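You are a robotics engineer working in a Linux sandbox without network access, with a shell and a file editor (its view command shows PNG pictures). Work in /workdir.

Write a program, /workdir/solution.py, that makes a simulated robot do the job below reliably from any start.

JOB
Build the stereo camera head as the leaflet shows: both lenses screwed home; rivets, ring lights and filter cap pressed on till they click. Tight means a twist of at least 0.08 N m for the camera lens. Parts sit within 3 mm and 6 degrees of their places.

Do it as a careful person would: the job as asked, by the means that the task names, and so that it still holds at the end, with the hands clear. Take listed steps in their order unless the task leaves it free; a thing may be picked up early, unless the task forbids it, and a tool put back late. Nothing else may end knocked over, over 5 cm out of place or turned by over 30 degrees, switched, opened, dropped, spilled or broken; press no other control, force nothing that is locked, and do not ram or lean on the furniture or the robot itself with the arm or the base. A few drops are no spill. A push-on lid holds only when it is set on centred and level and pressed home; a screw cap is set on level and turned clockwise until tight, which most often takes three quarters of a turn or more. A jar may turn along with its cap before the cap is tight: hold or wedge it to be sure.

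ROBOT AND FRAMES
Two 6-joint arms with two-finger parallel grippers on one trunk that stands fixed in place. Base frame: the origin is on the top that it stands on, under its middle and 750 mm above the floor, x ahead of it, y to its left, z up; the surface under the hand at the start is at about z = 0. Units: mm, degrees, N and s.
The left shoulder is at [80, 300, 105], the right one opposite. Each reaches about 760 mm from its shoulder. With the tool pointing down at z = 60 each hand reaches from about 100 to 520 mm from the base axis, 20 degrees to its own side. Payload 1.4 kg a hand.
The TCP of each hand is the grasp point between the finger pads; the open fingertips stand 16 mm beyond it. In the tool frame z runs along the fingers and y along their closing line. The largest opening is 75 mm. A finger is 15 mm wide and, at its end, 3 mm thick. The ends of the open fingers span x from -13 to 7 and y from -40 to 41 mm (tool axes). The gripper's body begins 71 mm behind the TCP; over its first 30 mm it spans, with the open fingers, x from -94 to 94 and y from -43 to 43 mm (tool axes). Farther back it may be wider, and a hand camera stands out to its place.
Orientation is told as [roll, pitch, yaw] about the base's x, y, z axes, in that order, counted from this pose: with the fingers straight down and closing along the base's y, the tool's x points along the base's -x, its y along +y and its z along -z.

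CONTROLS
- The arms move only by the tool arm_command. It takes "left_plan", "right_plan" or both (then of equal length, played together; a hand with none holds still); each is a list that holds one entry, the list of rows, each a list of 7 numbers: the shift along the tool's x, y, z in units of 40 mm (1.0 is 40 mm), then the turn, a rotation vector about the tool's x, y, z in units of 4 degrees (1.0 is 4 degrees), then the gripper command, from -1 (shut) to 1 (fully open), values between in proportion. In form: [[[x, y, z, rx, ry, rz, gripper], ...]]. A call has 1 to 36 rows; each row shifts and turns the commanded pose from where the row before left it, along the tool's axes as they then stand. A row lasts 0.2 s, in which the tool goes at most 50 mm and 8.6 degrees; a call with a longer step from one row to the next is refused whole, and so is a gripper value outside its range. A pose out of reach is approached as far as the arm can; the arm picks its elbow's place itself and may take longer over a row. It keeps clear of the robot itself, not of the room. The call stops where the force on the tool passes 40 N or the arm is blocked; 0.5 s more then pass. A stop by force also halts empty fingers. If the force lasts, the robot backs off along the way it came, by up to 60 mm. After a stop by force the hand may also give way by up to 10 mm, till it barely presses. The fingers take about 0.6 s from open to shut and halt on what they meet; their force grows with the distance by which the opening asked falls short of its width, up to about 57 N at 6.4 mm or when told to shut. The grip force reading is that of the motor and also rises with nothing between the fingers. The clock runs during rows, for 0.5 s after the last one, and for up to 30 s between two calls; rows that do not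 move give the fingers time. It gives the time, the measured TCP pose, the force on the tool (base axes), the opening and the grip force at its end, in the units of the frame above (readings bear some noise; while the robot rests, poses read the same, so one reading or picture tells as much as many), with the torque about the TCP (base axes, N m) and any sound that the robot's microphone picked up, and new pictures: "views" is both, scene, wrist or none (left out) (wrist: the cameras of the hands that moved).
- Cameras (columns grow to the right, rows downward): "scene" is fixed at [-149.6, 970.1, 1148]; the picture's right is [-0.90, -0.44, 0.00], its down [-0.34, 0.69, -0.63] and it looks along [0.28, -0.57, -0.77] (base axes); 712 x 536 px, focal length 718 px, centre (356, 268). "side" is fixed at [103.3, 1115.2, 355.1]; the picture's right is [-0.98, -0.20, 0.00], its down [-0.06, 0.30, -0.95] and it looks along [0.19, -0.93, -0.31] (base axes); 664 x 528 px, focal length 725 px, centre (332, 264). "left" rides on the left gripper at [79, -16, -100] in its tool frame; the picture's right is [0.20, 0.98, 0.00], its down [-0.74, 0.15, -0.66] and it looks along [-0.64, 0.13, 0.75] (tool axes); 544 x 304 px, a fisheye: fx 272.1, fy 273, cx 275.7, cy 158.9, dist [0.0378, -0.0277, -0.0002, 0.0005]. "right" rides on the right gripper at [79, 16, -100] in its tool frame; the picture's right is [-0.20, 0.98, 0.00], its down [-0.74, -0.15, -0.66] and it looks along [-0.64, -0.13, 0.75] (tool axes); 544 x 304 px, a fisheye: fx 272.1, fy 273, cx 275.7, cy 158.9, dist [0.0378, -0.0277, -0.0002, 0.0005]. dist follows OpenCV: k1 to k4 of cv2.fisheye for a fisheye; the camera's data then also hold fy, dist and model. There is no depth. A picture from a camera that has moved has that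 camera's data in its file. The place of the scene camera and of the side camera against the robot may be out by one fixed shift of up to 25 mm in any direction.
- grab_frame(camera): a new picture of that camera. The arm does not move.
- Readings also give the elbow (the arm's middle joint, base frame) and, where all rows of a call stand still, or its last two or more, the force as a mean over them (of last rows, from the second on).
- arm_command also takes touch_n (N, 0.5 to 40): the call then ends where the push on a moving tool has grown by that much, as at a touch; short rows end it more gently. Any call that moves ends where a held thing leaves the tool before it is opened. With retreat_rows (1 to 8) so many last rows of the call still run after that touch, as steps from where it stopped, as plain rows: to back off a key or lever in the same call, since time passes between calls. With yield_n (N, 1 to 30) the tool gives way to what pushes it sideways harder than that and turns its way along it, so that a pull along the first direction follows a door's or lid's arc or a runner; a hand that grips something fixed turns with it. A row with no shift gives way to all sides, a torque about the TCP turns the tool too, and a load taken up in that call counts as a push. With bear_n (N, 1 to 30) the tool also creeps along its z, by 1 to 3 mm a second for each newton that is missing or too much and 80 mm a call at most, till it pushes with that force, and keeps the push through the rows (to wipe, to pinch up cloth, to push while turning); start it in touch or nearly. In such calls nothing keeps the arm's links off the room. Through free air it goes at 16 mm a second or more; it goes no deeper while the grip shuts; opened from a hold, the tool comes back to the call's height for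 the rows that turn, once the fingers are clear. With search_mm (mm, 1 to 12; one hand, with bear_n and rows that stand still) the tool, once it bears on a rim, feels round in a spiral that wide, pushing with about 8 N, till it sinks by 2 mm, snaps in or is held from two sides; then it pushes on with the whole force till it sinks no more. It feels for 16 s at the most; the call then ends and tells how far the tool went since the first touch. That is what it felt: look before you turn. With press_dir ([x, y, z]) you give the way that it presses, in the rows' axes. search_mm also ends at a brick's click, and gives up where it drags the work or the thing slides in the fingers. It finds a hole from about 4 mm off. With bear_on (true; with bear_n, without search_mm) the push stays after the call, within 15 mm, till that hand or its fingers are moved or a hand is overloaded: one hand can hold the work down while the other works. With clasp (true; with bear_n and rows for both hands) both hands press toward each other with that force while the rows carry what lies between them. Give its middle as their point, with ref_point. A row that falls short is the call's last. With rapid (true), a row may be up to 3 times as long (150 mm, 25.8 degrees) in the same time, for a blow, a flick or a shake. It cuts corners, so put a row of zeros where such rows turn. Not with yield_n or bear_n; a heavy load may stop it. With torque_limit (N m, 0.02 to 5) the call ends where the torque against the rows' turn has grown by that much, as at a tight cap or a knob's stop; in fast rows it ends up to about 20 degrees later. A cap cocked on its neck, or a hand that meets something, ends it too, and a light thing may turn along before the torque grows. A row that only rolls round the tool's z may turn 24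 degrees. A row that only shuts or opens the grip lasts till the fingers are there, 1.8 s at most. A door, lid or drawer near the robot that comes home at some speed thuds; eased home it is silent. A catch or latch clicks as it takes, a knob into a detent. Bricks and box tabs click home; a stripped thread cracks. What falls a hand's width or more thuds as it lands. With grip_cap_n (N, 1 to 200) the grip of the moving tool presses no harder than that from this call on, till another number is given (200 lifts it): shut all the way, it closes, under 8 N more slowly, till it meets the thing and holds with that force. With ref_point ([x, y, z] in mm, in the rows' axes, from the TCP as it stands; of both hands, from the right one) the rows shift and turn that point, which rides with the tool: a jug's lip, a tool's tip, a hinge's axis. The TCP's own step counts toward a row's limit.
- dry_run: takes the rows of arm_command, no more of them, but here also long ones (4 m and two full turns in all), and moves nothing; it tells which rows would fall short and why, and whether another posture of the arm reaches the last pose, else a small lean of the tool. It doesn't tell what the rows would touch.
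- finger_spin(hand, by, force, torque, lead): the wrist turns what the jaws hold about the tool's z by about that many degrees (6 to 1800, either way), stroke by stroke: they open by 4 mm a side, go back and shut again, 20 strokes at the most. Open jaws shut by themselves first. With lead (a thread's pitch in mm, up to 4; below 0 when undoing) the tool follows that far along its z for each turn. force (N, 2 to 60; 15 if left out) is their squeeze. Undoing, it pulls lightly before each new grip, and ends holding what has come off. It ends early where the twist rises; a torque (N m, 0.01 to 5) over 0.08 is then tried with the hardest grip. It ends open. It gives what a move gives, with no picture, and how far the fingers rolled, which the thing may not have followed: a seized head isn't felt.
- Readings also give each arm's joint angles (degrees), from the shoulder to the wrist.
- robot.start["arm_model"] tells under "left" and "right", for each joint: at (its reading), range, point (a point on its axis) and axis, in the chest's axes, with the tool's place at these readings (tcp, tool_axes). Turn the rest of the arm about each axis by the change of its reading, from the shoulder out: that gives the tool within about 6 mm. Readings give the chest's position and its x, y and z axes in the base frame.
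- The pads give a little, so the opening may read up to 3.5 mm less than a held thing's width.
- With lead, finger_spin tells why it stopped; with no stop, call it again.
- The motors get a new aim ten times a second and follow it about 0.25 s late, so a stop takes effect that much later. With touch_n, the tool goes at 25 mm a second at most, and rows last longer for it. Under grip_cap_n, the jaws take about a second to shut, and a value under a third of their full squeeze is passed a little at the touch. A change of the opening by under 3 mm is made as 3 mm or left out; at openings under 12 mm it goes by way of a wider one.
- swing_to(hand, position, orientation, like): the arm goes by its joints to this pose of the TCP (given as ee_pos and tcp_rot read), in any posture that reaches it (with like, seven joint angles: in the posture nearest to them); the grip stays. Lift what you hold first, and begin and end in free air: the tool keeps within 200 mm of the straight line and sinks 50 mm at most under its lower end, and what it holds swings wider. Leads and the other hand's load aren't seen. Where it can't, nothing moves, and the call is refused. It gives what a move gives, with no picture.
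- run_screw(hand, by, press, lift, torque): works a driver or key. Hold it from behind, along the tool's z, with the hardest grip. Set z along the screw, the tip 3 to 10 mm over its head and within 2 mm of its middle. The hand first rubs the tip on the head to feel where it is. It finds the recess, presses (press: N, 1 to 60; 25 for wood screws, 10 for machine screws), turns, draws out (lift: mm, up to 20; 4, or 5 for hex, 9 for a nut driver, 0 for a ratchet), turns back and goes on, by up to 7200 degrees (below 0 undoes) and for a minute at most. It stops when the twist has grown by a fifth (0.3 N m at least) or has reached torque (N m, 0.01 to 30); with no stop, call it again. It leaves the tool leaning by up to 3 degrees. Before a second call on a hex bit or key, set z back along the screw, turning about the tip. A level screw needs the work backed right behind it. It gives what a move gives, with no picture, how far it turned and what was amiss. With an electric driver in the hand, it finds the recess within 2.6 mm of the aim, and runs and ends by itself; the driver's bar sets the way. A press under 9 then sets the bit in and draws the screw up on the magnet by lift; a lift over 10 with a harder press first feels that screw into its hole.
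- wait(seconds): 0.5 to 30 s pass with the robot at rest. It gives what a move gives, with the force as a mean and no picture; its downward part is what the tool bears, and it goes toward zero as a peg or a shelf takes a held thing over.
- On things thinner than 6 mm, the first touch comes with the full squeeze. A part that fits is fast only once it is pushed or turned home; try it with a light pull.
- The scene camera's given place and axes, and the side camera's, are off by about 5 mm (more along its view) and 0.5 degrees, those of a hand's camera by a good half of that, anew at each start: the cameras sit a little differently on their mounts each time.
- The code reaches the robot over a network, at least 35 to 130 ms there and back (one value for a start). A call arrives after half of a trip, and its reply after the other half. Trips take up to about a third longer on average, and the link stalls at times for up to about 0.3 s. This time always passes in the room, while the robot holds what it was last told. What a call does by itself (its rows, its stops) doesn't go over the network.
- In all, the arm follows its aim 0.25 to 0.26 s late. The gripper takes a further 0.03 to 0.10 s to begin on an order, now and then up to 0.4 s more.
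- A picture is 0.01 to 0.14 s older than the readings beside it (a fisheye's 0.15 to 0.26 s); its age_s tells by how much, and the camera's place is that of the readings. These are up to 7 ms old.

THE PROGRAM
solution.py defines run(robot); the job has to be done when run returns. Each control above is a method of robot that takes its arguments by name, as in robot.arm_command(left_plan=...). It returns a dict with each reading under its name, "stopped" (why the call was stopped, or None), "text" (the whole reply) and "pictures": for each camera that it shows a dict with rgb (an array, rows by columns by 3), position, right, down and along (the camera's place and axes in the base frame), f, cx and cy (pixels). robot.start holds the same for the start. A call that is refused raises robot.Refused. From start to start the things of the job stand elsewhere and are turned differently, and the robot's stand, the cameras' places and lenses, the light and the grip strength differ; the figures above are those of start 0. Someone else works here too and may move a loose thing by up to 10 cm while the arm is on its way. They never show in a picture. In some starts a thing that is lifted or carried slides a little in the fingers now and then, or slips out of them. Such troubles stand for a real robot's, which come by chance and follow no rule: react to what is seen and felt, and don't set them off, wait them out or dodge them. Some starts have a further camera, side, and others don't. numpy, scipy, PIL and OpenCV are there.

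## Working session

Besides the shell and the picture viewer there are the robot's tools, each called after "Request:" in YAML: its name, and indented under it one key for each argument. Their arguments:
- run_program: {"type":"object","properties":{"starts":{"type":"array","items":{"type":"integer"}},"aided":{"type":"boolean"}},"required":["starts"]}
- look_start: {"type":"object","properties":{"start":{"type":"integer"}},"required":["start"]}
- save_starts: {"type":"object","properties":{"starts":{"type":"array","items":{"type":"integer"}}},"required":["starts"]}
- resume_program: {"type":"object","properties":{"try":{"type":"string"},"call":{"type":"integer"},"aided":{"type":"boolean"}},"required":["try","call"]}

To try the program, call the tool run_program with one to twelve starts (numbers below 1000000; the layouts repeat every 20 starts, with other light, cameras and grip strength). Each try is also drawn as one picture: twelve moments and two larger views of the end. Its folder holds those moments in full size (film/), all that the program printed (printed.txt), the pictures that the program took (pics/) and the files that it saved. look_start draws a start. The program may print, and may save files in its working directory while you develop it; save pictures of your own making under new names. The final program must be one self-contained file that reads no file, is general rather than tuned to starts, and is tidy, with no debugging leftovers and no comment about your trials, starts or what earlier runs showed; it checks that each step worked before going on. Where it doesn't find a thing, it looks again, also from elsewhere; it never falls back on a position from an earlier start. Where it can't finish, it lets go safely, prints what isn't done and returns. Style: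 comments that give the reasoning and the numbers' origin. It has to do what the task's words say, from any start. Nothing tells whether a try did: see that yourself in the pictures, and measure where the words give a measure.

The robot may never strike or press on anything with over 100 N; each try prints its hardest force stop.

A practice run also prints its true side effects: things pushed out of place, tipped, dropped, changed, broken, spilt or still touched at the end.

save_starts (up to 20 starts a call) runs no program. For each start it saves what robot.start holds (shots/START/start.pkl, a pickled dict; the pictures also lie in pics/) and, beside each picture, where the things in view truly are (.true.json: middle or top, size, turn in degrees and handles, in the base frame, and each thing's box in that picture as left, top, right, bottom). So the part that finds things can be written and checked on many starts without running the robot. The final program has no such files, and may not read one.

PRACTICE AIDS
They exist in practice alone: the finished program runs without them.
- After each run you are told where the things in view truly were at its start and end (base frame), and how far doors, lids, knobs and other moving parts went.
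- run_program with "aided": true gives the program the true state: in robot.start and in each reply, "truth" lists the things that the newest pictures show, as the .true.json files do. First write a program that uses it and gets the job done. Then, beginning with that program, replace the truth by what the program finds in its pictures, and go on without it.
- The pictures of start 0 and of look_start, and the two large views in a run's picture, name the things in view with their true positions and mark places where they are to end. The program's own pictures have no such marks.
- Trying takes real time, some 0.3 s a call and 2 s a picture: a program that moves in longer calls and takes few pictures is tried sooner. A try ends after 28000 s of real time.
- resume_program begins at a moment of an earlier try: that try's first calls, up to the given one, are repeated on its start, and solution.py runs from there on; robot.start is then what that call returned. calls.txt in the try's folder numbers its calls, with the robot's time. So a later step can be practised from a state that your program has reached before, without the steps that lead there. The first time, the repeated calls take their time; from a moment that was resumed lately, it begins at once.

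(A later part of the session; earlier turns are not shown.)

```bash
cd /workdir && cat src/a_geom.py src/b_shape.py src/c_view.py
```

```text
import copy
import math

import cv2
import numpy as np
from scipy.spatial.transform import Rotation

# ---------------------------------------------------------------------------------------------
# Poses are 4 x 4 matrices in mm. A "twist" is a shift in mm and a turn in degrees.
# ---------------------------------------------------------------------------------------------

FINGERS_DOWN = np.diag([-1.0, 1.0, -1.0])   # the tool's axes at roll = pitch = yaw = 0
UP = np.array([0.0, 0.0, 1.0])


def turn(vector):
    """Rotation matrix of a rotation vector in degrees."""
    return cv2.Rodrigues(np.radians(np.asarray(vector, float)))[0]


def turn_of(R):
    """Rotation vector in degrees of a rotation matrix."""
    return np.degrees(Rotation.from_matrix(R).as_rotvec())


def frame(p=(0, 0, 0), R=np.eye(3)):
    T = np.eye(4)
    T[:3, :3], T[:3, 3] = R, p
    return T


def flat(x=0.0, y=0.0, z=0.0, yaw=0.0):
    return frame((x, y, z), turn((0, 0, yaw)))


def inv(T):
    return frame(-T[:3, :3].T @ T[:3, 3], T[:3, :3].T)


def apply(T, points):
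    return np.asarray(points, float) @ T[:3, :3].T + T[:3, 3]


def moved(T, twist):
    """T shifted along and turned about the outer frame's axes, round its own origin."""
    return frame(T[:3, 3] + twist[:3], turn(twist[3:]) @ T[:3, :3])


def gap(A, B):
    """The twist that takes A to B."""
    return np.r_[B[:3, 3] - A[:3, 3], turn_of(B[:3, :3] @ A[:3, :3].T)]


def raised(T, dz):
    return frame(T[:3, 3] + dz * UP, T[:3, :3])


def wrap(angle, period=360.0):
    return (angle + period / 2) % period - period / 2


def yaw_of(T):
    """Heading of a thing or of the tool; the y axis serves for both."""
    return math.degrees(math.atan2(-T[0, 1], T[1, 1]))


def tilt_of(T):
    return math.degrees(math.acos(np.clip(T[2, 2], -1, 1)))


def norm(v):
    return float(np.linalg.norm(v))


def tool_down(p, yaw, pitch=0.0):
    """Tool pose with the fingers down; a pitch below 0 swings them away from the camera."""
    return frame(p, turn((0, 0, yaw)) @ turn((0, pitch, 0)) @ FINGERS_DOWN)


# ---------------------------------------------------------------------------------------------
# Shapes. Every part is a stack of upright prisms with holes; the fingers are convex hulls.
# An edge is cut into pieces of a few mm, and each piece is looked at in SUB places.
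# ---------------------------------------------------------------------------------------------

SUB = 4
PIECE = 4.0


def line_pieces(a, b, count=None):
    """Points and tangents, pieces x SUB x 3 each, of the straight edge from a to b."""
    a, b = np.asarray(a, float), np.asarray(b, float)
    count = count or max(1, round(norm(b - a) / PIECE))
    share = (np.arange(count * SUB).reshape(count, SUB, 1) + 0.5) / (count * SUB)
    points = a + share * (b - a)
    return points, np.broadcast_to((b - a) / norm(b - a), points.shape)


class Circle:
    def __init__(self, diameter, x=0.0, y=0.0):
        self.r, self.c = diameter / 2, np.array([x, y], float)

    def holds(self, p):
        return ((p[..., :2] - self.c) ** 2).sum(-1) < self.r ** 2

    def span(self, o, d):
        """From which t to which t the rays o + t d run inside."""
        o, d = o[:2] - self.c, d[:, :2]
        a, b = (d * d).sum(1) + 1e-12, d @ o
        half = np.sqrt(np.maximum(b * b - a * (o @ o - self.r ** 2), 0))
        return (-b - half) / a, (-b + half) / a

    def rim(self, z):
        count = max(8, min(round(2 * np.pi * self.r / 2.5), 20), round(2 * np.pi * self.r / PIECE))
        a = (np.arange(count * SUB).reshape(count, SUB) + 0.5) * 2 * np.pi / (count * SUB)
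        x, y, zero = np.cos(a), np.sin(a), 0 * a
        return [(np.stack([self.c[0] + self.r * x, self.c[1] + self.r * y, zero + z], -1),
                 np.stack([-y, x, zero], -1))]

    def corners(self):
        return []

    def flanks(self, eye):
        """Where the outline of the round side runs as seen from the eye."""
        v = eye[:2] - self.c
        if norm(v) < 1.05 * self.r:
            return []
        a, b = math.atan2(v[1], v[0]), math.acos(self.r / norm(v))
        return [self.c + self.r * np.array([math.cos(a + s), math.sin(a + s)]) for s in (b, -b)]


class Rectangle:
    def __init__(self, length, width, x=0.0, y=0.0):
        self.h, self.c = np.array([length, width], float) / 2, np.array([x, y], float)

    def holds(self, p):
        return (np.abs(p[..., :2] - self.c) < self.h).all(-1)

    def span(self, o, d):
        d = np.where(np.abs(d[:, :2]) < 1e-9, 1e-9, d[:, :2])
        a, b = (self.c - self.h - o[:2]) / d, (self.c + self.h - o[:2]) / d
        return np.minimum(a, b).max(1), np.maximum(a, b).min(1)

    def rim(self, z):
        c = self.corners()
        return [line_pieces(np.r_[c[i - 1], z], np.r_[c[i], z]) for i in range(4)]

    def corners(self):
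        return self.c + self.h * np.array([[1, 1], [-1, 1], [-1, -1], [1, -1]])


class Prism:
    """An outline drawn up from one height to another. weight says how far its edges are trusted."""

    def __init__(self, outline, foot, top, holes=(), weight=1.0):
        self.outline, self.foot, self.top, self.holes, self.weight = outline, foot, top, holes, weight

    def holds(self, p):
        inside = (p[..., 2] > self.foot) & (p[..., 2] < self.top) & self.outline.holds(p)
        for hole in self.holes:
            inside &= ~hole.holds(p)
        return inside

    def crossed(self, o, d, end):
        """How much of each ray, from t = 0 to end, lies in the material."""
        dz = np.where(np.abs(d[:, 2]) < 1e-9, 1e-9, d[:, 2])
        a, b = (self.foot - o[2]) / dz, (self.top - o[2]) / dz
        near, far = self.outline.span(o, d)
        near = np.maximum(np.maximum(near, np.minimum(a, b)), 0)
        far = np.minimum(np.minimum(far, np.maximum(a, b)), end)
        length = np.maximum(far - near, 0)
        for hole in self.holes:
            a, b = hole.span(o, d)
            length = length - np.maximum(np.minimum(b, far) - np.maximum(a, near), 0)
        return length

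    def shifted(self, offset):
        def carry(shape):
            other = copy.copy(shape)
            other.c = shape.c + offset[:2]
            return other
        return Prism(carry(self.outline), self.foot + offset[2], self.top + offset[2],
                     [carry(h) for h in self.holes], self.weight)


class Hull:
    """A convex solid between two rings of corners."""

    def __init__(self, first, second):
        self.rails = list(zip(first, second))


def hidden(solids, eye, points):
    """Which points the solids hide from the eye; the last 0.7 mm of a ray may graze its own edge."""
    d = points - eye
    reach = np.linalg.norm(d, axis=1)
    d = d / reach[:, None]
    covered = np.zeros(len(points), bool)
    for solid in solids:
        covered |= solid.crossed(eye, d, reach - 0.7) > 0.02
    return covered


class Body:
    """Prisms that move as one, with the edges that a picture can show of them."""

    def __init__(self, prisms):
        self.prisms = list(prisms)
        edges = []
        for prism in self.prisms:
            for shape in (prism.outline, *prism.holes) if prism.weight else ():
                runs = shape.rim(prism.top) + shape.rim(prism.foot)
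                runs += [line_pieces(np.r_[c, prism.foot], np.r_[c, prism.top]) for c in shape.corners()]
                edges += [(p, t, np.full(len(p), prism.weight)) for p, t in runs]
        points, tangents, weights = (np.concatenate(part) for part in zip(*edges))
        # Probe the four quadrants round each piece: one full is a ridge, three a groove (its
        # shade is soft, so it counts less), two or four a seam that no picture shows.
        t = tangents[:, 1]
        across = np.where(np.abs(t[:, 2:]) > 0.5, [1.0, 0, 0], np.cross(t, UP))
        over = np.cross(t, across)
        full = 0
        for a in (-0.1, 0.1):
            for b in (-0.1, 0.1):
                probe = points[:, 1] + a * across + b * over
                full = full + np.any([prism.holds(probe) for prism in self.prisms], axis=0)
        keep = full % 2 == 1
        self.edges = points[keep], tangents[keep], (weights * np.where(full == 3, 0.3, 1))[keep]

    def seen_from(self, eye):
        """Points, tangents and weights of the pieces that the body itself doesn't hide."""
        edges = [self.edges]
        for prism in self.prisms:
            if prism.weight and isinstance(prism.outline, Circle):
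                for c in prism.outline.flanks(eye):
                    p, t = line_pieces(np.r_[c, prism.foot], np.r_[c, prism.top])
                    edges.append((p, t, np.full(len(p), prism.weight)))
        points, tangents, weights = (np.concatenate(part) for part in zip(*edges))
        shown = ~hidden(self.prisms, eye, points[:, ::SUB - 1].reshape(-1, 3)).reshape(-1, 2).any(1)
        return points[shown], tangents[shown], weights[shown]


class Fingers:
    """Both fingers in the tool's frame, as the hand camera's pictures show them: wedges 13 mm wide
    and 2.8 mm thick at the tip, with an upright front and a back that slopes away from the camera."""

    TIP = 16.0
    LEVELS = [(TIP, -7.0, 2.8, 2.8), (-10.7, -30.7, 7.5, 5.0), (-52.0, -68.0, 24.3, 14.0), (-66.0, -68.0, 25.5, 14.0)]
    FRONT = 5.9     # LEVELS: z, x of the back, thickness at the front and at the back

    def __init__(self, opening, margin=0.0):
        self.hulls, runs = [], []
        for side in (1, -1):
            def at(x, y, z):
                return np.array([x, side * (opening / 2 + y), z])
            rings = [[at(self.FRONT + margin, -margin, z), at(self.FRONT + margin, front + margin, z),
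                      at(back - margin, -margin, z), at(back - margin, rear + margin, z)]
                     for z, back, front, rear in self.LEVELS]
            for corner in rings[0]:
                corner[2] += margin
            self.hulls += [Hull(a, b) for a, b in zip(rings, rings[1:])]
            tip, knee, root = rings[:3]
            runs += [line_pieces(tip[0], tip[1]), line_pieces(tip[0], tip[2]), line_pieces(tip[1], knee[1]),
                     line_pieces(knee[1], (2 * root[1] + knee[1]) / 3), line_pieces(tip[2], knee[2])]
        points, tangents = (np.concatenate(part) for part in zip(*runs))
        self.edges = points, tangents, np.ones(len(points))

    def seen_from(self, eye):
        return self.edges

    def points(self):
        """Points along the corners of both fingers."""
        return np.array([a + s * (b - a) for hull in self.hulls for a, b in hull.rails for s in np.arange(6) / 6])


# ---------------------------------------------------------------------------------------------
# Pictures, and the fit of a body's edges to them.
# ---------------------------------------------------------------------------------------------

GRAIN = 1.6             # a step of fewer grey levels per pixel than this may be the picture's grain
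WAYS = 8                # directions of edges that the search tells apart
BLURS = (6, 3, 1.5)     # pixels by which an edge may be missed in the search's three rounds
# Colours are told against the white table's, which takes out light and colour cast: the
# logarithms of lightness, red over green and blue over green, and how far each strays.
COLOURS = {
    "slate": ((-1.0, -0.14, 0.16), (0.7, 0.11, 0.12)),
    "green": ((-1.15, -0.7, -0.35), (0.8, 0.42, 0.3)),
    "black": ((-2.35, -0.03, 0.05), (1.05, 0.16, 0.22)),
    "brass": ((-1.2, 0.2, -0.9), (0.9, 0.22, 0.58)),
    "pale": ((-0.1, -0.045, 0.05), (0.5, 0.045, 0.045)),
    "grey": ((-0.7, -0.05, 0.07), (0.7, 0.12, 0.15)),
    "glass": ((-1.45, -0.3, 0.5), (0.8, 0.25, 0.24)),
    "orange": ((-0.8, 0.6, -0.7), (0.8, 0.3, 0.5)),
    "purple": ((-1.2, 0.4, 0.95), (0.8, 0.35, 0.5)),
}


def step_size(slope):
    """Size of a change of colour. Hue counts double: shade and gloss hardly alter it."""
    grey = slope.mean(-1, keepdims=True)
    return np.sqrt(grey[..., 0] ** 2 + 4 * ((slope - grey) ** 2).mean(-1))


class View:
    """One picture. camera is the camera's pose (x right, y down, z along) in the working frame."""

    def __init__(self, picture, camera=None):
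        self.rgb = picture["rgb"].astype(np.float32)
        self.height, self.width = self.rgb.shape[:2]
        self.f = np.array([picture["f"], picture.get("fy", picture["f"])])
        self.c = np.array([picture["cx"], picture["cy"]])
        self.dist = picture.get("dist")
        if camera is None:
            axes = np.c_[picture["right"], picture["down"], picture["along"]]
            camera = frame(picture["position"], Rotation.from_matrix(axes).as_matrix())
        self.camera = camera
        self.blind = np.pad(np.zeros((self.height - 8, self.width - 8), bool), 4, constant_values=True)
        self.maps, self.colours = None, {}
        some = self.rgb[20:250:4, 30:-30:4].reshape(-1, 3)
        low, high = np.percentile(some.mean(1), [75, 95])   # the table, without gloss or shade
        self.white = some[(some.mean(1) >= low) & (some.mean(1) <= high)].mean(0)

    def pixels(self, p):
        """Where points given in the camera's frame show."""
        if self.dist is None:
            return p[..., :2] / np.maximum(p[..., 2:], 1e-3) * self.f + self.c
        r = np.hypot(p[..., 0], p[..., 1]) + 1e-9
        a = np.minimum(np.arctan2(r, p[..., 2]), 1.45)
        k, s = self.dist, a * a
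        bent = a * (1 + s * (k[0] + s * (k[1] + s * (k[2] + s * k[3]))))
        return p[..., :2] * (bent / r)[..., None] * self.f + self.c

    def project(self, points):
        return self.pixels(apply(inv(self.camera), points))

    def rays(self, uv):
        """Unit rays in the camera's frame."""
        m = (np.asarray(uv, float) - self.c) / self.f
        if self.dist is None:
            d = np.concatenate([m, np.ones(m.shape[:-1] + (1,))], -1)
            return d / np.linalg.norm(d, axis=-1, keepdims=True)
        bent = np.linalg.norm(m, axis=-1, keepdims=True) + 1e-9
        k, a = self.dist, bent
        for _ in range(6):
            s = a * a
            a = bent / (1 + s * (k[0] + s * (k[1] + s * (k[2] + s * k[3]))))
        return np.concatenate([m / bent * np.sin(a), np.cos(a)], -1)

    def on_plane(self, uv, z):
        d = self.rays(uv) @ self.camera[:3, :3].T
        return self.camera[:3, 3] + d * (z - self.camera[2, 3]) / np.minimum(d[..., 2:], -1e-3)

    def at(self, uv):
        """Rows and columns of the nearest pixels."""
        at = (uv + 0.5).astype(int)
        return at[..., 1].clip(0, self.height - 1), at[..., 0].clip(0, self.width - 1)

    def sample(self, uv):
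        rows = uv.reshape(-1, uv.shape[-2], 2).astype(np.float32)
        return cv2.remap(self.rgb, rows, None, cv2.INTER_LINEAR, borderMode=cv2.BORDER_REPLICATE).reshape(*uv.shape[:-1], 3)

    def shows(self, points, others=()):
        """Which points lie in the picture and behind none of the other bodies (each with its pose)."""
        shown = ~self.blind[self.at(self.project(points))]
        for body, T in others:
            shown[shown] = ~hidden(body.prisms, apply(inv(T), self.camera[:3, 3]), apply(inv(T), points[shown]))
        return shown

    def outline(self, body, T, others=()):
        """The pieces of a body at pose T that this picture shows: points, tangents and weights."""
        points, tangents, weights = body.seen_from(apply(inv(T), self.camera[:3, 3]))
        keep = self.shows(apply(T, points[:, ::SUB - 1].reshape(-1, 3)), others).reshape(-1, 2).all(1)
        return points[keep], tangents[keep], weights[keep]

    def mask(self, hulls, to_camera):
        """Go blind to where these hulls show."""
        cover = np.zeros(self.blind.shape, np.uint8)
        for hull in hulls:
            # Straight edges bend in a fisheye, so the points between the corners are drawn too.
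            share = np.linspace(0, 1, 7)
            chain = [np.concatenate([a + s * (b - a) for a, b in hull.rails]).reshape(-1, 3) for s in share]
            for near, far in zip(chain, chain[1:]):
                uv = self.pixels(apply(to_camera, np.r_[near, far]))
                cv2.fillConvexPoly(cover, cv2.convexHull(uv.round().astype(np.int32)), 1)
        self.blind |= cover > 0

    def colour(self, names):
        """How well each pixel matches any of these colours, 0 to 1."""
        if not self.colours:
            r, g, b = np.log((cv2.GaussianBlur(self.rgb, (0, 0), 1.2) + 6) / (self.white + 6)).transpose(2, 0, 1)
            tone = np.stack([(r + g + b) / 3, r - g, b - g], -1)
            for name, (middle, stray) in COLOURS.items():
                self.colours[name] = (1 / (1 + (((tone - middle) / stray) ** 2).sum(-1) ** 3)).astype(np.float32)
        return np.max([self.colours[name] for name in names], axis=0)

    def traces(self, T, points, tangents):
        """Pixels and unit normals of edge points of a body at pose T."""
        to_camera = inv(self.camera) @ T
        uv = self.pixels(apply(to_camera, points))
        along = self.pixels(apply(to_camera, points + 0.1 * tangents)) - uv
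        along /= np.linalg.norm(along, axis=-1, keepdims=True) + 1e-9
        return uv, along[..., ::-1] * [-1, 1]

    def steps(self, uv, normals, reach):
        """How sharply the colour changes across each piece, at offsets of half a pixel out to reach."""
        offsets = np.arange(-reach - 1.5, reach + 1.6, 0.5)
        profile = self.sample(uv[:, :, None] + normals[:, :, None] * offsets[:, None]).mean(1)
        slope = (profile[:, 4:] + profile[:, 3:-1] - profile[:, 1:-3] - profile[:, :-4]) / 3
        return offsets[2:-2], step_size(slope)

    def edge_maps(self):
        """For each blur and direction: how clearly an edge runs that way near each pixel, 0 to 1."""
        if self.maps is None:
            smooth = cv2.GaussianBlur(self.rgb, (0, 0), 0.9)
            dx, dy = (cv2.Sobel(smooth, cv2.CV_32F, k, 1 - k, scale=1 / 8) for k in (1, 0))
            xx, yy = step_size(dx) ** 2, step_size(dy) ** 2
            xy = (step_size(dx + dy) ** 2 - xx - yy) / 2
            size = np.sqrt(xx + yy)
            clear = np.maximum(size - 1.0, 0) / (size + 3.0)
            sharp = []
            for a in np.arange(WAYS) * np.pi / WAYS:
                c, s = math.cos(a), math.sin(a)
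                sharp.append(clear * ((c * c * xx + 2 * c * s * xy + s * s * yy) / (xx + yy + 1e-6)) ** 3)
            self.maps = []
            for blur in BLURS:
                reach = np.ones((2 * int(blur / 2) + 1,) * 2, np.uint8)
                self.maps.append(np.array([cv2.GaussianBlur(cv2.dilate(m, reach), (0, 0), blur / 3) for m in sharp]))
        return self.maps


def nearest_steps(view, uv, normals, reach):
    """For each piece the offset in pixels of the likeliest edge, and its strength (0 for none)."""
    offsets, step = view.steps(uv, normals, reach)
    middle = step[:, 1:-1]
    peak = (middle >= step[:, :-2]) & (middle > step[:, 2:]) & (middle > GRAIN)
    merit = np.where(peak, np.sqrt(middle) * np.exp(-0.5 * (offsets[1:-1] / (0.7 * reach)) ** 2), 0)
    k, rows = merit.argmax(1) + 1, np.arange(len(uv))
    a, b, c = step[rows, k - 1], step[rows, k], step[rows, k + 1]
    offset = offsets[k] + 0.25 * (a - c) / np.minimum(a - 2 * b + c, -1e-6)
    found = merit.max(1) > 0
    return np.where(found, offset, 0), np.where(found, b, 0)


class Fit:
    """A body's pose as a picture shows it. share: how much of the edges looked for was found.
    information and pull are the picture's own evidence: the curvature and slope of its cost."""

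    def __init__(self, pose, share=0.0, count=0, information=np.zeros((6, 6)), pull=np.zeros(6)):
        self.pose, self.share, self.count, self.information, self.pull = pose, share, count, information, pull


def spread(shift, rise, tilt, yaw):
    """Covariance of a twist from its standard deviations in mm and degrees."""
    return np.diag(np.square([shift, shift, rise, tilt, tilt, yaw], dtype=float))


def pixel_slopes(view, T, points):
    """How the pixels of a body's points go with a twist of the body."""
    uv = view.project(apply(T, points))
    return np.stack([(view.project(apply(moved(T, 0.01 * e), points)) - uv) / 0.01 for e in np.eye(6)], -1)


def refine(view, body, T, doubt, others=(), reaches=(3, 2, 2, 1.5), prior=None):
    """Draw a body's edges onto the picture's. doubt: covariance of its pose round prior."""
    prior = T if prior is None else prior
    stiffness = np.linalg.inv(doubt)
    for turn_no, reach in enumerate(reaches):
        if turn_no % 2 == 0:
            points, tangents, weights = view.outline(body, T, others)
            if len(points) < 6:
                return Fit(T)
            shifts = pixel_slopes(view, T, points.mean(1))
        uv, normals = view.traces(T, points, tangents)
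        slopes = np.einsum("nk,nkj->nj", normals.mean(1), shifts)
        offset, strength = nearest_steps(view, uv, normals, reach)
        # A clear edge is placed to 0.5 px, counting what its neighbours share; a faint one worse.
        trust = weights * strength ** 2 / (strength ** 2 + 4.0 ** 2) / 0.5 ** 2
        pull, twist = gap(T, prior), np.zeros(6)
        for width in (1.0, 0.6, 0.4, 0.4):
            w = trust / (1 + ((offset - slopes @ twist) / (width * reach)) ** 2) ** 2
            information = slopes.T @ (slopes * w[:, None])
            twist = np.linalg.solve(information + stiffness, slopes.T @ (w * offset) + stiffness @ pull)
        T = moved(T, twist)
    agree = strength / (strength + 1.0) * np.exp(-0.5 * ((offset - slopes @ twist) / 0.7) ** 2)
    return Fit(T, float(agree @ weights / weights.sum()), len(points), information, stiffness @ gap(prior, T))


def search(view, body, T, doubt, others=(), tries=3):
    """Find a body that may lie many pixels from T: try poses at random within the doubt, breed the
    best against ever sharper edge maps, and refine the few that differ."""
    points, tangents, weights = view.outline(body, T, others)
    if len(points) < 8:
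        return Fit(T)
    random = np.random.default_rng(0)
    some = random.permutation(np.flatnonzero(weights >= 0.5 * weights.max()))[:160]
    uv, normals = (a[:, 1] for a in view.traces(T, points[some], tangents[some]))
    shifts = pixel_slopes(view, T, points[some, 1])
    slopes = np.einsum("nk,nkj->nj", normals, shifts)
    metric, stiffness = slopes.T @ slopes / len(some), np.linalg.inv(doubt)
    way = np.round(np.arctan2(normals[:, 1], normals[:, 0]) * WAYS / np.pi).astype(int) % WAYS
    twists = random.multivariate_normal(np.zeros(6), 1.3 * doubt, 3000)
    for level, (blur, keep) in enumerate(zip(BLURS, (40, 24, 24))):
        rows, columns = view.at(uv + np.tensordot(twists, shifts, (1, 2)))
        merit = view.edge_maps()[level][way, rows, columns]
        merit = merit.mean(1) - 0.002 * ((twists @ stiffness) * twists).sum(1)
        best = []
        for twist in twists[np.argsort(-merit)[:600]]:
            # Near copies of a better pose would crowd out the other candidates.
            if len(best) < keep and all((twist - b) @ metric @ (twist - b) > (0.7 * blur) ** 2 for b in best):
                best.append(twist)
        step = np.linalg.inv(stiffness + metric / (0.45 * blur) ** 2)
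        twists = (np.array(best)[:, None] + random.multivariate_normal(np.zeros(6), step, 60)).reshape(-1, 6)
    fits = [refine(view, body, moved(T, twist), doubt, others, prior=T) for twist in best[:tries]]
    return max(fits, key=lambda f: f.share * min(1, f.count / (0.6 * len(points)))
               - 0.002 * gap(T, f.pose) @ stiffness @ gap(T, f.pose))


def tint(view, kind, poses, others=(), gloss=()):
    """Three measures, 0 to 1, for a thing at each pose: how well the colours on it suit, how well
    its own colour sets it off from the ground, and the share of its top that the picture shows."""
    def colours(points, names):
        at = np.einsum("pij,nj->pni", poses[:, :3, :3], points) + poses[:, None, :3, 3]
        shown = view.shows(at.reshape(-1, 3), others).reshape(at.shape[:2])
        return view.colour(names)[view.at(view.project(at))], shown

    def mean(values, shown, guess):
        return ((values * shown).sum(1) + guess) / (shown.sum(1) + 1)

    on, shown = colours(kind.spots, [*kind.colours, *gloss])
    # Its side hides the ground on one side of it or the air beside its top on the other.
    low, low_shown = colours(np.c_[kind.margin, np.zeros(len(kind.margin))], kind.colours[:1])
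    high, high_shown = colours(np.c_[kind.margin, np.full(len(kind.margin), kind.height)], kind.colours[:1])
    key = np.minimum(mean(*colours(kind.spots, kind.colours[:1]), 0) / 0.3, 1)
    return mean(on, shown, 0.3), key * (1 - mean(np.minimum(low, high), low_shown & high_shown, 0.5)), shown.mean(1)


def scan(view, kind, centre, radius, z):
    """Poses of an upright thing at this height within radius of the centre whose colours suit, best first."""
    steps = np.arange(-radius, radius + 1, kind.size / 8)
    places = np.array([(centre[0] + x, centre[1] + y, z) for x in steps for y in steps if math.hypot(x, y) <= radius])
    # Only places that are near enough to be made out, and have the thing's colour nearby, are tried.
    near = cv2.dilate(view.colour(kind.colours[:1]) * ~view.blind, np.ones((kind.size // 2 + 1,) * 2, np.uint8))
    tops = places + kind.spots[:, 2].mean() * UP
    uv = view.project(tops)
    likely = (near[view.at(uv)] > 0.5) & (np.abs(uv - view.c) < view.c + kind.size / 4).all(1)
    places = places[likely & (np.linalg.norm(tops - view.camera[:3, 3], axis=1) < 260 + 1.5 * kind.size)]
    if not len(places):
        return []
    merits, poses = [], []
    for yaw in range(0, kind.period or 1, 15):
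        batch = np.tile(flat(yaw=yaw), (len(places), 1, 1))
        batch[:, :3, 3] = places
        suit, apart, shown = tint(view, kind, batch)
        merits.append(suit * apart * np.minimum(shown / 0.5, 1))
        poses.append(batch)
    merits, poses = np.concatenate(merits), np.concatenate(poses)
    best = []
    while merits.max() > 0.4 and len(best) < 6:
        best.append(poses[merits.argmax()])
        merits = merits * (np.linalg.norm(poses[:, :2, 3] - best[-1][:2, 3], axis=1) > min(0.8 * kind.size, 60))
    return best
```

```bash
cd /workdir && cat src/d_parts.py src/e_belief.py
```

```text
# ---------------------------------------------------------------------------------------------
# The kit, measured in close pictures. Each part's origin is the middle of its underside.
# ---------------------------------------------------------------------------------------------

CORNERS = [(a * 90.6, b * 32.5) for a in (1, -1) for b in (1, -1)]     # of the rivets
LENS_X = 50.0           # either lens's axis; the pins stand 16.5 mm to both sides of it
FLOOR_Z, SOCKET_Z, STANDOFF_Z, PIN_Z, WALL_Z = 18.3, 25.9, 25.8, 39.9, 42.0
BOARD_T, MOUNT_H, PLATE_T, PROJECTOR_H, LENS_H, SHANK = 2.4, 26.0, 3.5, 42.0, 32.0, 16.0


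class Grasp:
    """The tool's pose in a part's frame, the width that the fingers close on, and a cost for second choices."""

    def __init__(self, point, heading, width, cost=0.0):
        self.pose, self.width, self.cost = tool_down(point, heading), width, cost


class Kind:
    """A sort of thing. colours: the first is its own, the others may show on it too.
    period: the turn after which it looks the same (0: round). rest: the height at which it is laid out.
    socket: how much of it then stands in a socket of the tray."""

    def __init__(self, name, prisms, colours, size, period, rest, grips, socket=0.0):
        self.name, self.body, self.colours, self.size = name, Body(prisms), colours.split(), size
        self.socket, self.stowed = socket, Body([prism for prism in prisms if prism.top > socket])
        self.period, self.rest = period, rest
        self.grasps = [Grasp(point, heading + a, *more) for point, heading, *more in grips
                       for a in range(0, 360, 180 if period else 20)]
        self.height = max(prism.top for prism in prisms)
        rims = np.concatenate([p[:, 1] for prism in prisms for p, _ in prism.outline.rim(0)])[:, :2]
        self.half = np.abs(rims).max(0)
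        # Spots lie on its top faces; the margin runs round it and through its large holes.
        grid = np.stack(np.meshgrid(*[np.linspace(-0.85, 0.85, 7)] * 2), -1).reshape(-1, 2) * self.half
        tops = np.max([prism.top * prism.holds(np.c_[grid, np.full(len(grid), prism.top - 0.01)]) for prism in prisms], 0)
        self.spots = np.c_[grid, tops][tops > 0]
        a = np.arange(16) * np.pi / 8
        around = np.c_[np.cos(a), np.sin(a)]
        around /= np.abs(around).max(1, keepdims=True) if period else 1
        self.margin = np.array([*(around * (self.half + 4 + 0.06 * size))]
                               + [hole.c for hole in prisms[0].holes for _ in range(3) if hole.r > 10])


def pin_holes():
    return [Circle(5.2, x, 0) for x in (16.5, -16.5)]


HOUSING = Kind(
    "housing",
    [Prism(Rectangle(200, 86), 0, FLOOR_Z), Prism(Rectangle(200, 86), FLOOR_Z, WALL_Z, [Rectangle(194.6, 80.6)]),
     Prism(Rectangle(27, 27), FLOOR_Z, SOCKET_Z, [Rectangle(21.5, 21.5)])]
    + [Prism(Rectangle(15, 15, np.sign(x) * 89.8, np.sign(y) * 32.8), FLOOR_Z, WALL_Z - 0.05, [Circle(6.5, x, y)])
       for x, y in CORNERS]
    + [Prism(Circle(diameter, side * LENS_X + x, 0), foot, top) for side in (1, -1) for x in (16.5, -16.5)
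       for diameter, foot, top in ((8.55, FLOOR_Z, STANDOFF_Z), (3.0, STANDOFF_Z, PIN_Z))],
    "slate black brass green", size=120, period=180, rest=0, grips=[((0, y, 41), 0, 2.7) for y in (41.6, -41.6)])
# Boards and mounts are best held by their ends: a pin that meets one then can't swing it in the fingers.
BOARD = Kind(
    "sensor board",
    [Prism(Rectangle(44, 36), 0, BOARD_T, pin_holes()), Prism(Rectangle(10, 8), BOARD_T, BOARD_T + 0.15)],
    "green", size=44, period=180, rest=16, grips=[((0, 0, 12), 90, 44), ((0, 0, 12), 0, 36, 120)])
MOUNT = Kind(
    "lens mount",
    [Prism(Rectangle(42, 30), 0, 11.7, pin_holes() + [Circle(16.4)]), Prism(Circle(27), 11.7, MOUNT_H, [Circle(16.4)])],
    "black", size=42, period=180, rest=4, grips=[((0, 0, 18.5), 90, 42), ((0, 0, 18.5), 0, 30, 120)])
PROJECTOR = Kind(
    "dot projector",
    [Prism(Rectangle(20, 20), 0, 21.3), Prism(Circle(13.7), 21.3, 40), Prism(Circle(8.8), 40, PROJECTOR_H)],
    "brass black orange", size=28, period=90, rest=4, grips=[((0, 0, 26.5), a, 20) for a in (0, 90)])
PLATE = Kind(
    "face plate",
    [Prism(Rectangle(200, 86), 0, PLATE_T, [Circle(28.4, LENS_X, 0), Circle(28.4, -LENS_X, 0), Circle(15.3)]
           + [Circle(7.15, x, y) for x, y in CORNERS])]
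    + [Prism(Rectangle(44, 5.6, 0, y), PLATE_T, 19.1) for y in (40.1, -40.1)],
    "pale", size=120, period=180, rest=18, grips=[((0, y, 22), 0, 5.6) for y in (40.1, -40.1)])
RIVET = Kind(
    "rivet", [Prism(Circle(15), SHANK, 29), Prism(Circle(6), 0.3, SHANK)],
    "orange", size=16, period=0, rest=6, grips=[((0, 0, 34.5), 0, 15)], socket=SHANK)
LENS = Kind(
    "lens", [Prism(Circle(26.5), 12, 27.3), Prism(Circle(24), 27.3, LENS_H - 0.2),
             Prism(Circle(18.2), LENS_H - 0.2, LENS_H), Prism(Circle(16), 0, 12)],
    "glass grey black", size=26, period=0, rest=6, grips=[((0, 0, 31), 0, 26.5)], socket=12)
CAP = Kind(
    "filter cap", [Prism(Circle(23), 0, 14.6)],
    "purple", size=24, period=0, rest=4, grips=[((0, 0, 19), 0, 23)])
RING = Kind(
    "ring light", [Prism(Circle(47.8), 0, 11.7, [Circle(28.1)])],
    "pale", size=48, period=0, rest=4, grips=[((0, 0, 18.5), 0, 47.8)])


# ---------------------------------------------------------------------------------------------
# What is believed of the room: one Kalman filter holds the poses of the things and the errors
# of the arms' readings. Every fit of a thing in a hand camera's picture corrects both.
# ---------------------------------------------------------------------------------------------

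class Thing:
    """A part. local is its pose in the room, or in the frame of the tool or housing that holds it."""

    def __init__(self, kind):
        self.kind, self.body, self.local, self.holder, self.slot = kind, kind.stowed, np.eye(4), None, None
        self.known = False      # whether it is taken to be at that pose
        self.last_seen = None   # where, before it went missing
        self.home = None        # where to put it back
        self.arm = None         # the arm that has handled it
        self.failed = []        # grasps that didn't work

    @property
    def pose(self):
        return self.holder.pose @ self.local if self.holder else self.local

    def correct(self, twist):
        self.local = moved(self.local, twist)


def lever(offset):
    """Turns a twist about one point into the twist about another that lies at this offset."""
    x, y, z = np.radians(offset)
    A = np.eye(6)
    A[:3, 3:] = [[0, z, -y], [-z, 0, x], [y, -x, 0]]
    return A


def both(R):
    """Turns the axes of a twist."""
    return np.kron(np.eye(2), R)


class Belief:
    def __init__(self):
        self.members, self.covariance = [], np.zeros((0, 0))

    def reset(self, member, doubt):
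        """Know this much of an arm or a thing, and nothing of its ties to the others."""
        if member.slot is None:
            member.slot = slice(len(self.covariance), len(self.covariance) + len(doubt))
            self.members.append(member)
            self.covariance = np.pad(self.covariance, (0, len(doubt)))
        self.covariance[member.slot], self.covariance[:, member.slot] = 0, 0
        self.loosen(member, doubt)

    def loosen(self, member, doubt):
        self.covariance[member.slot, member.slot] += doubt

    def fade(self, member, keep, doubt):
        """Keep only a share of what is known; the rest falls back to the given doubt."""
        self.covariance[member.slot] *= keep[:, None]
        self.covariance[:, member.slot] *= keep
        self.loosen(member, doubt * (1 - keep ** 2))

    def link(self, arm, thing):
        """How the thing's pose, as the arm's camera sees it, hangs on the filter's state."""
        H = np.zeros((6, len(self.covariance)))
        H[:, thing.slot] = both(thing.holder.pose[:3, :3]) if thing.holder else np.eye(6)
        if isinstance(thing.holder, Thing):
            H[:, thing.holder.slot] = lever(thing.pose[:3, 3] - thing.holder.pose[:3, 3])
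        if thing.holder is not arm:
            H[:, arm.slot] = -lever(thing.pose[:3, 3] - arm.pose[:3, 3]) @ arm.error_slopes()
        return H

    def doubt(self, arm, thing):
        H = self.link(arm, thing)
        return H @ self.covariance @ H.T + spread(0.1, 0.1, 0.05, 0.05)

    def learn(self, arm, thing, fit):
        # However many edges agree, blur and the model's own faults leave 0.1 mm, and a quarter
        # of a pixel in the apparent size, which tells the distance and the tilt.
        sight = fit.pose[:3, 3] - arm.camera[:3, 3]
        slant = 0.1 + 10 / thing.kind.size
        floor = spread(0.1, 0.1, slant, slant)
        floor[:3, :3] += np.outer(sight, sight) * (0.25 * norm(sight) / (272 * thing.kind.size)) ** 2
        H, P = self.link(arm, thing), self.covariance
        gain = P @ H.T @ np.linalg.inv(np.eye(6) + fit.information @ (H @ P @ H.T + floor))
        change = gain @ (fit.information @ gap(thing.pose, fit.pose) + fit.pull)
        P = P - gain @ fit.information @ H @ P
        self.covariance = (P + P.T) / 2
        for member in self.members:
            member.correct(change[member.slot])
```

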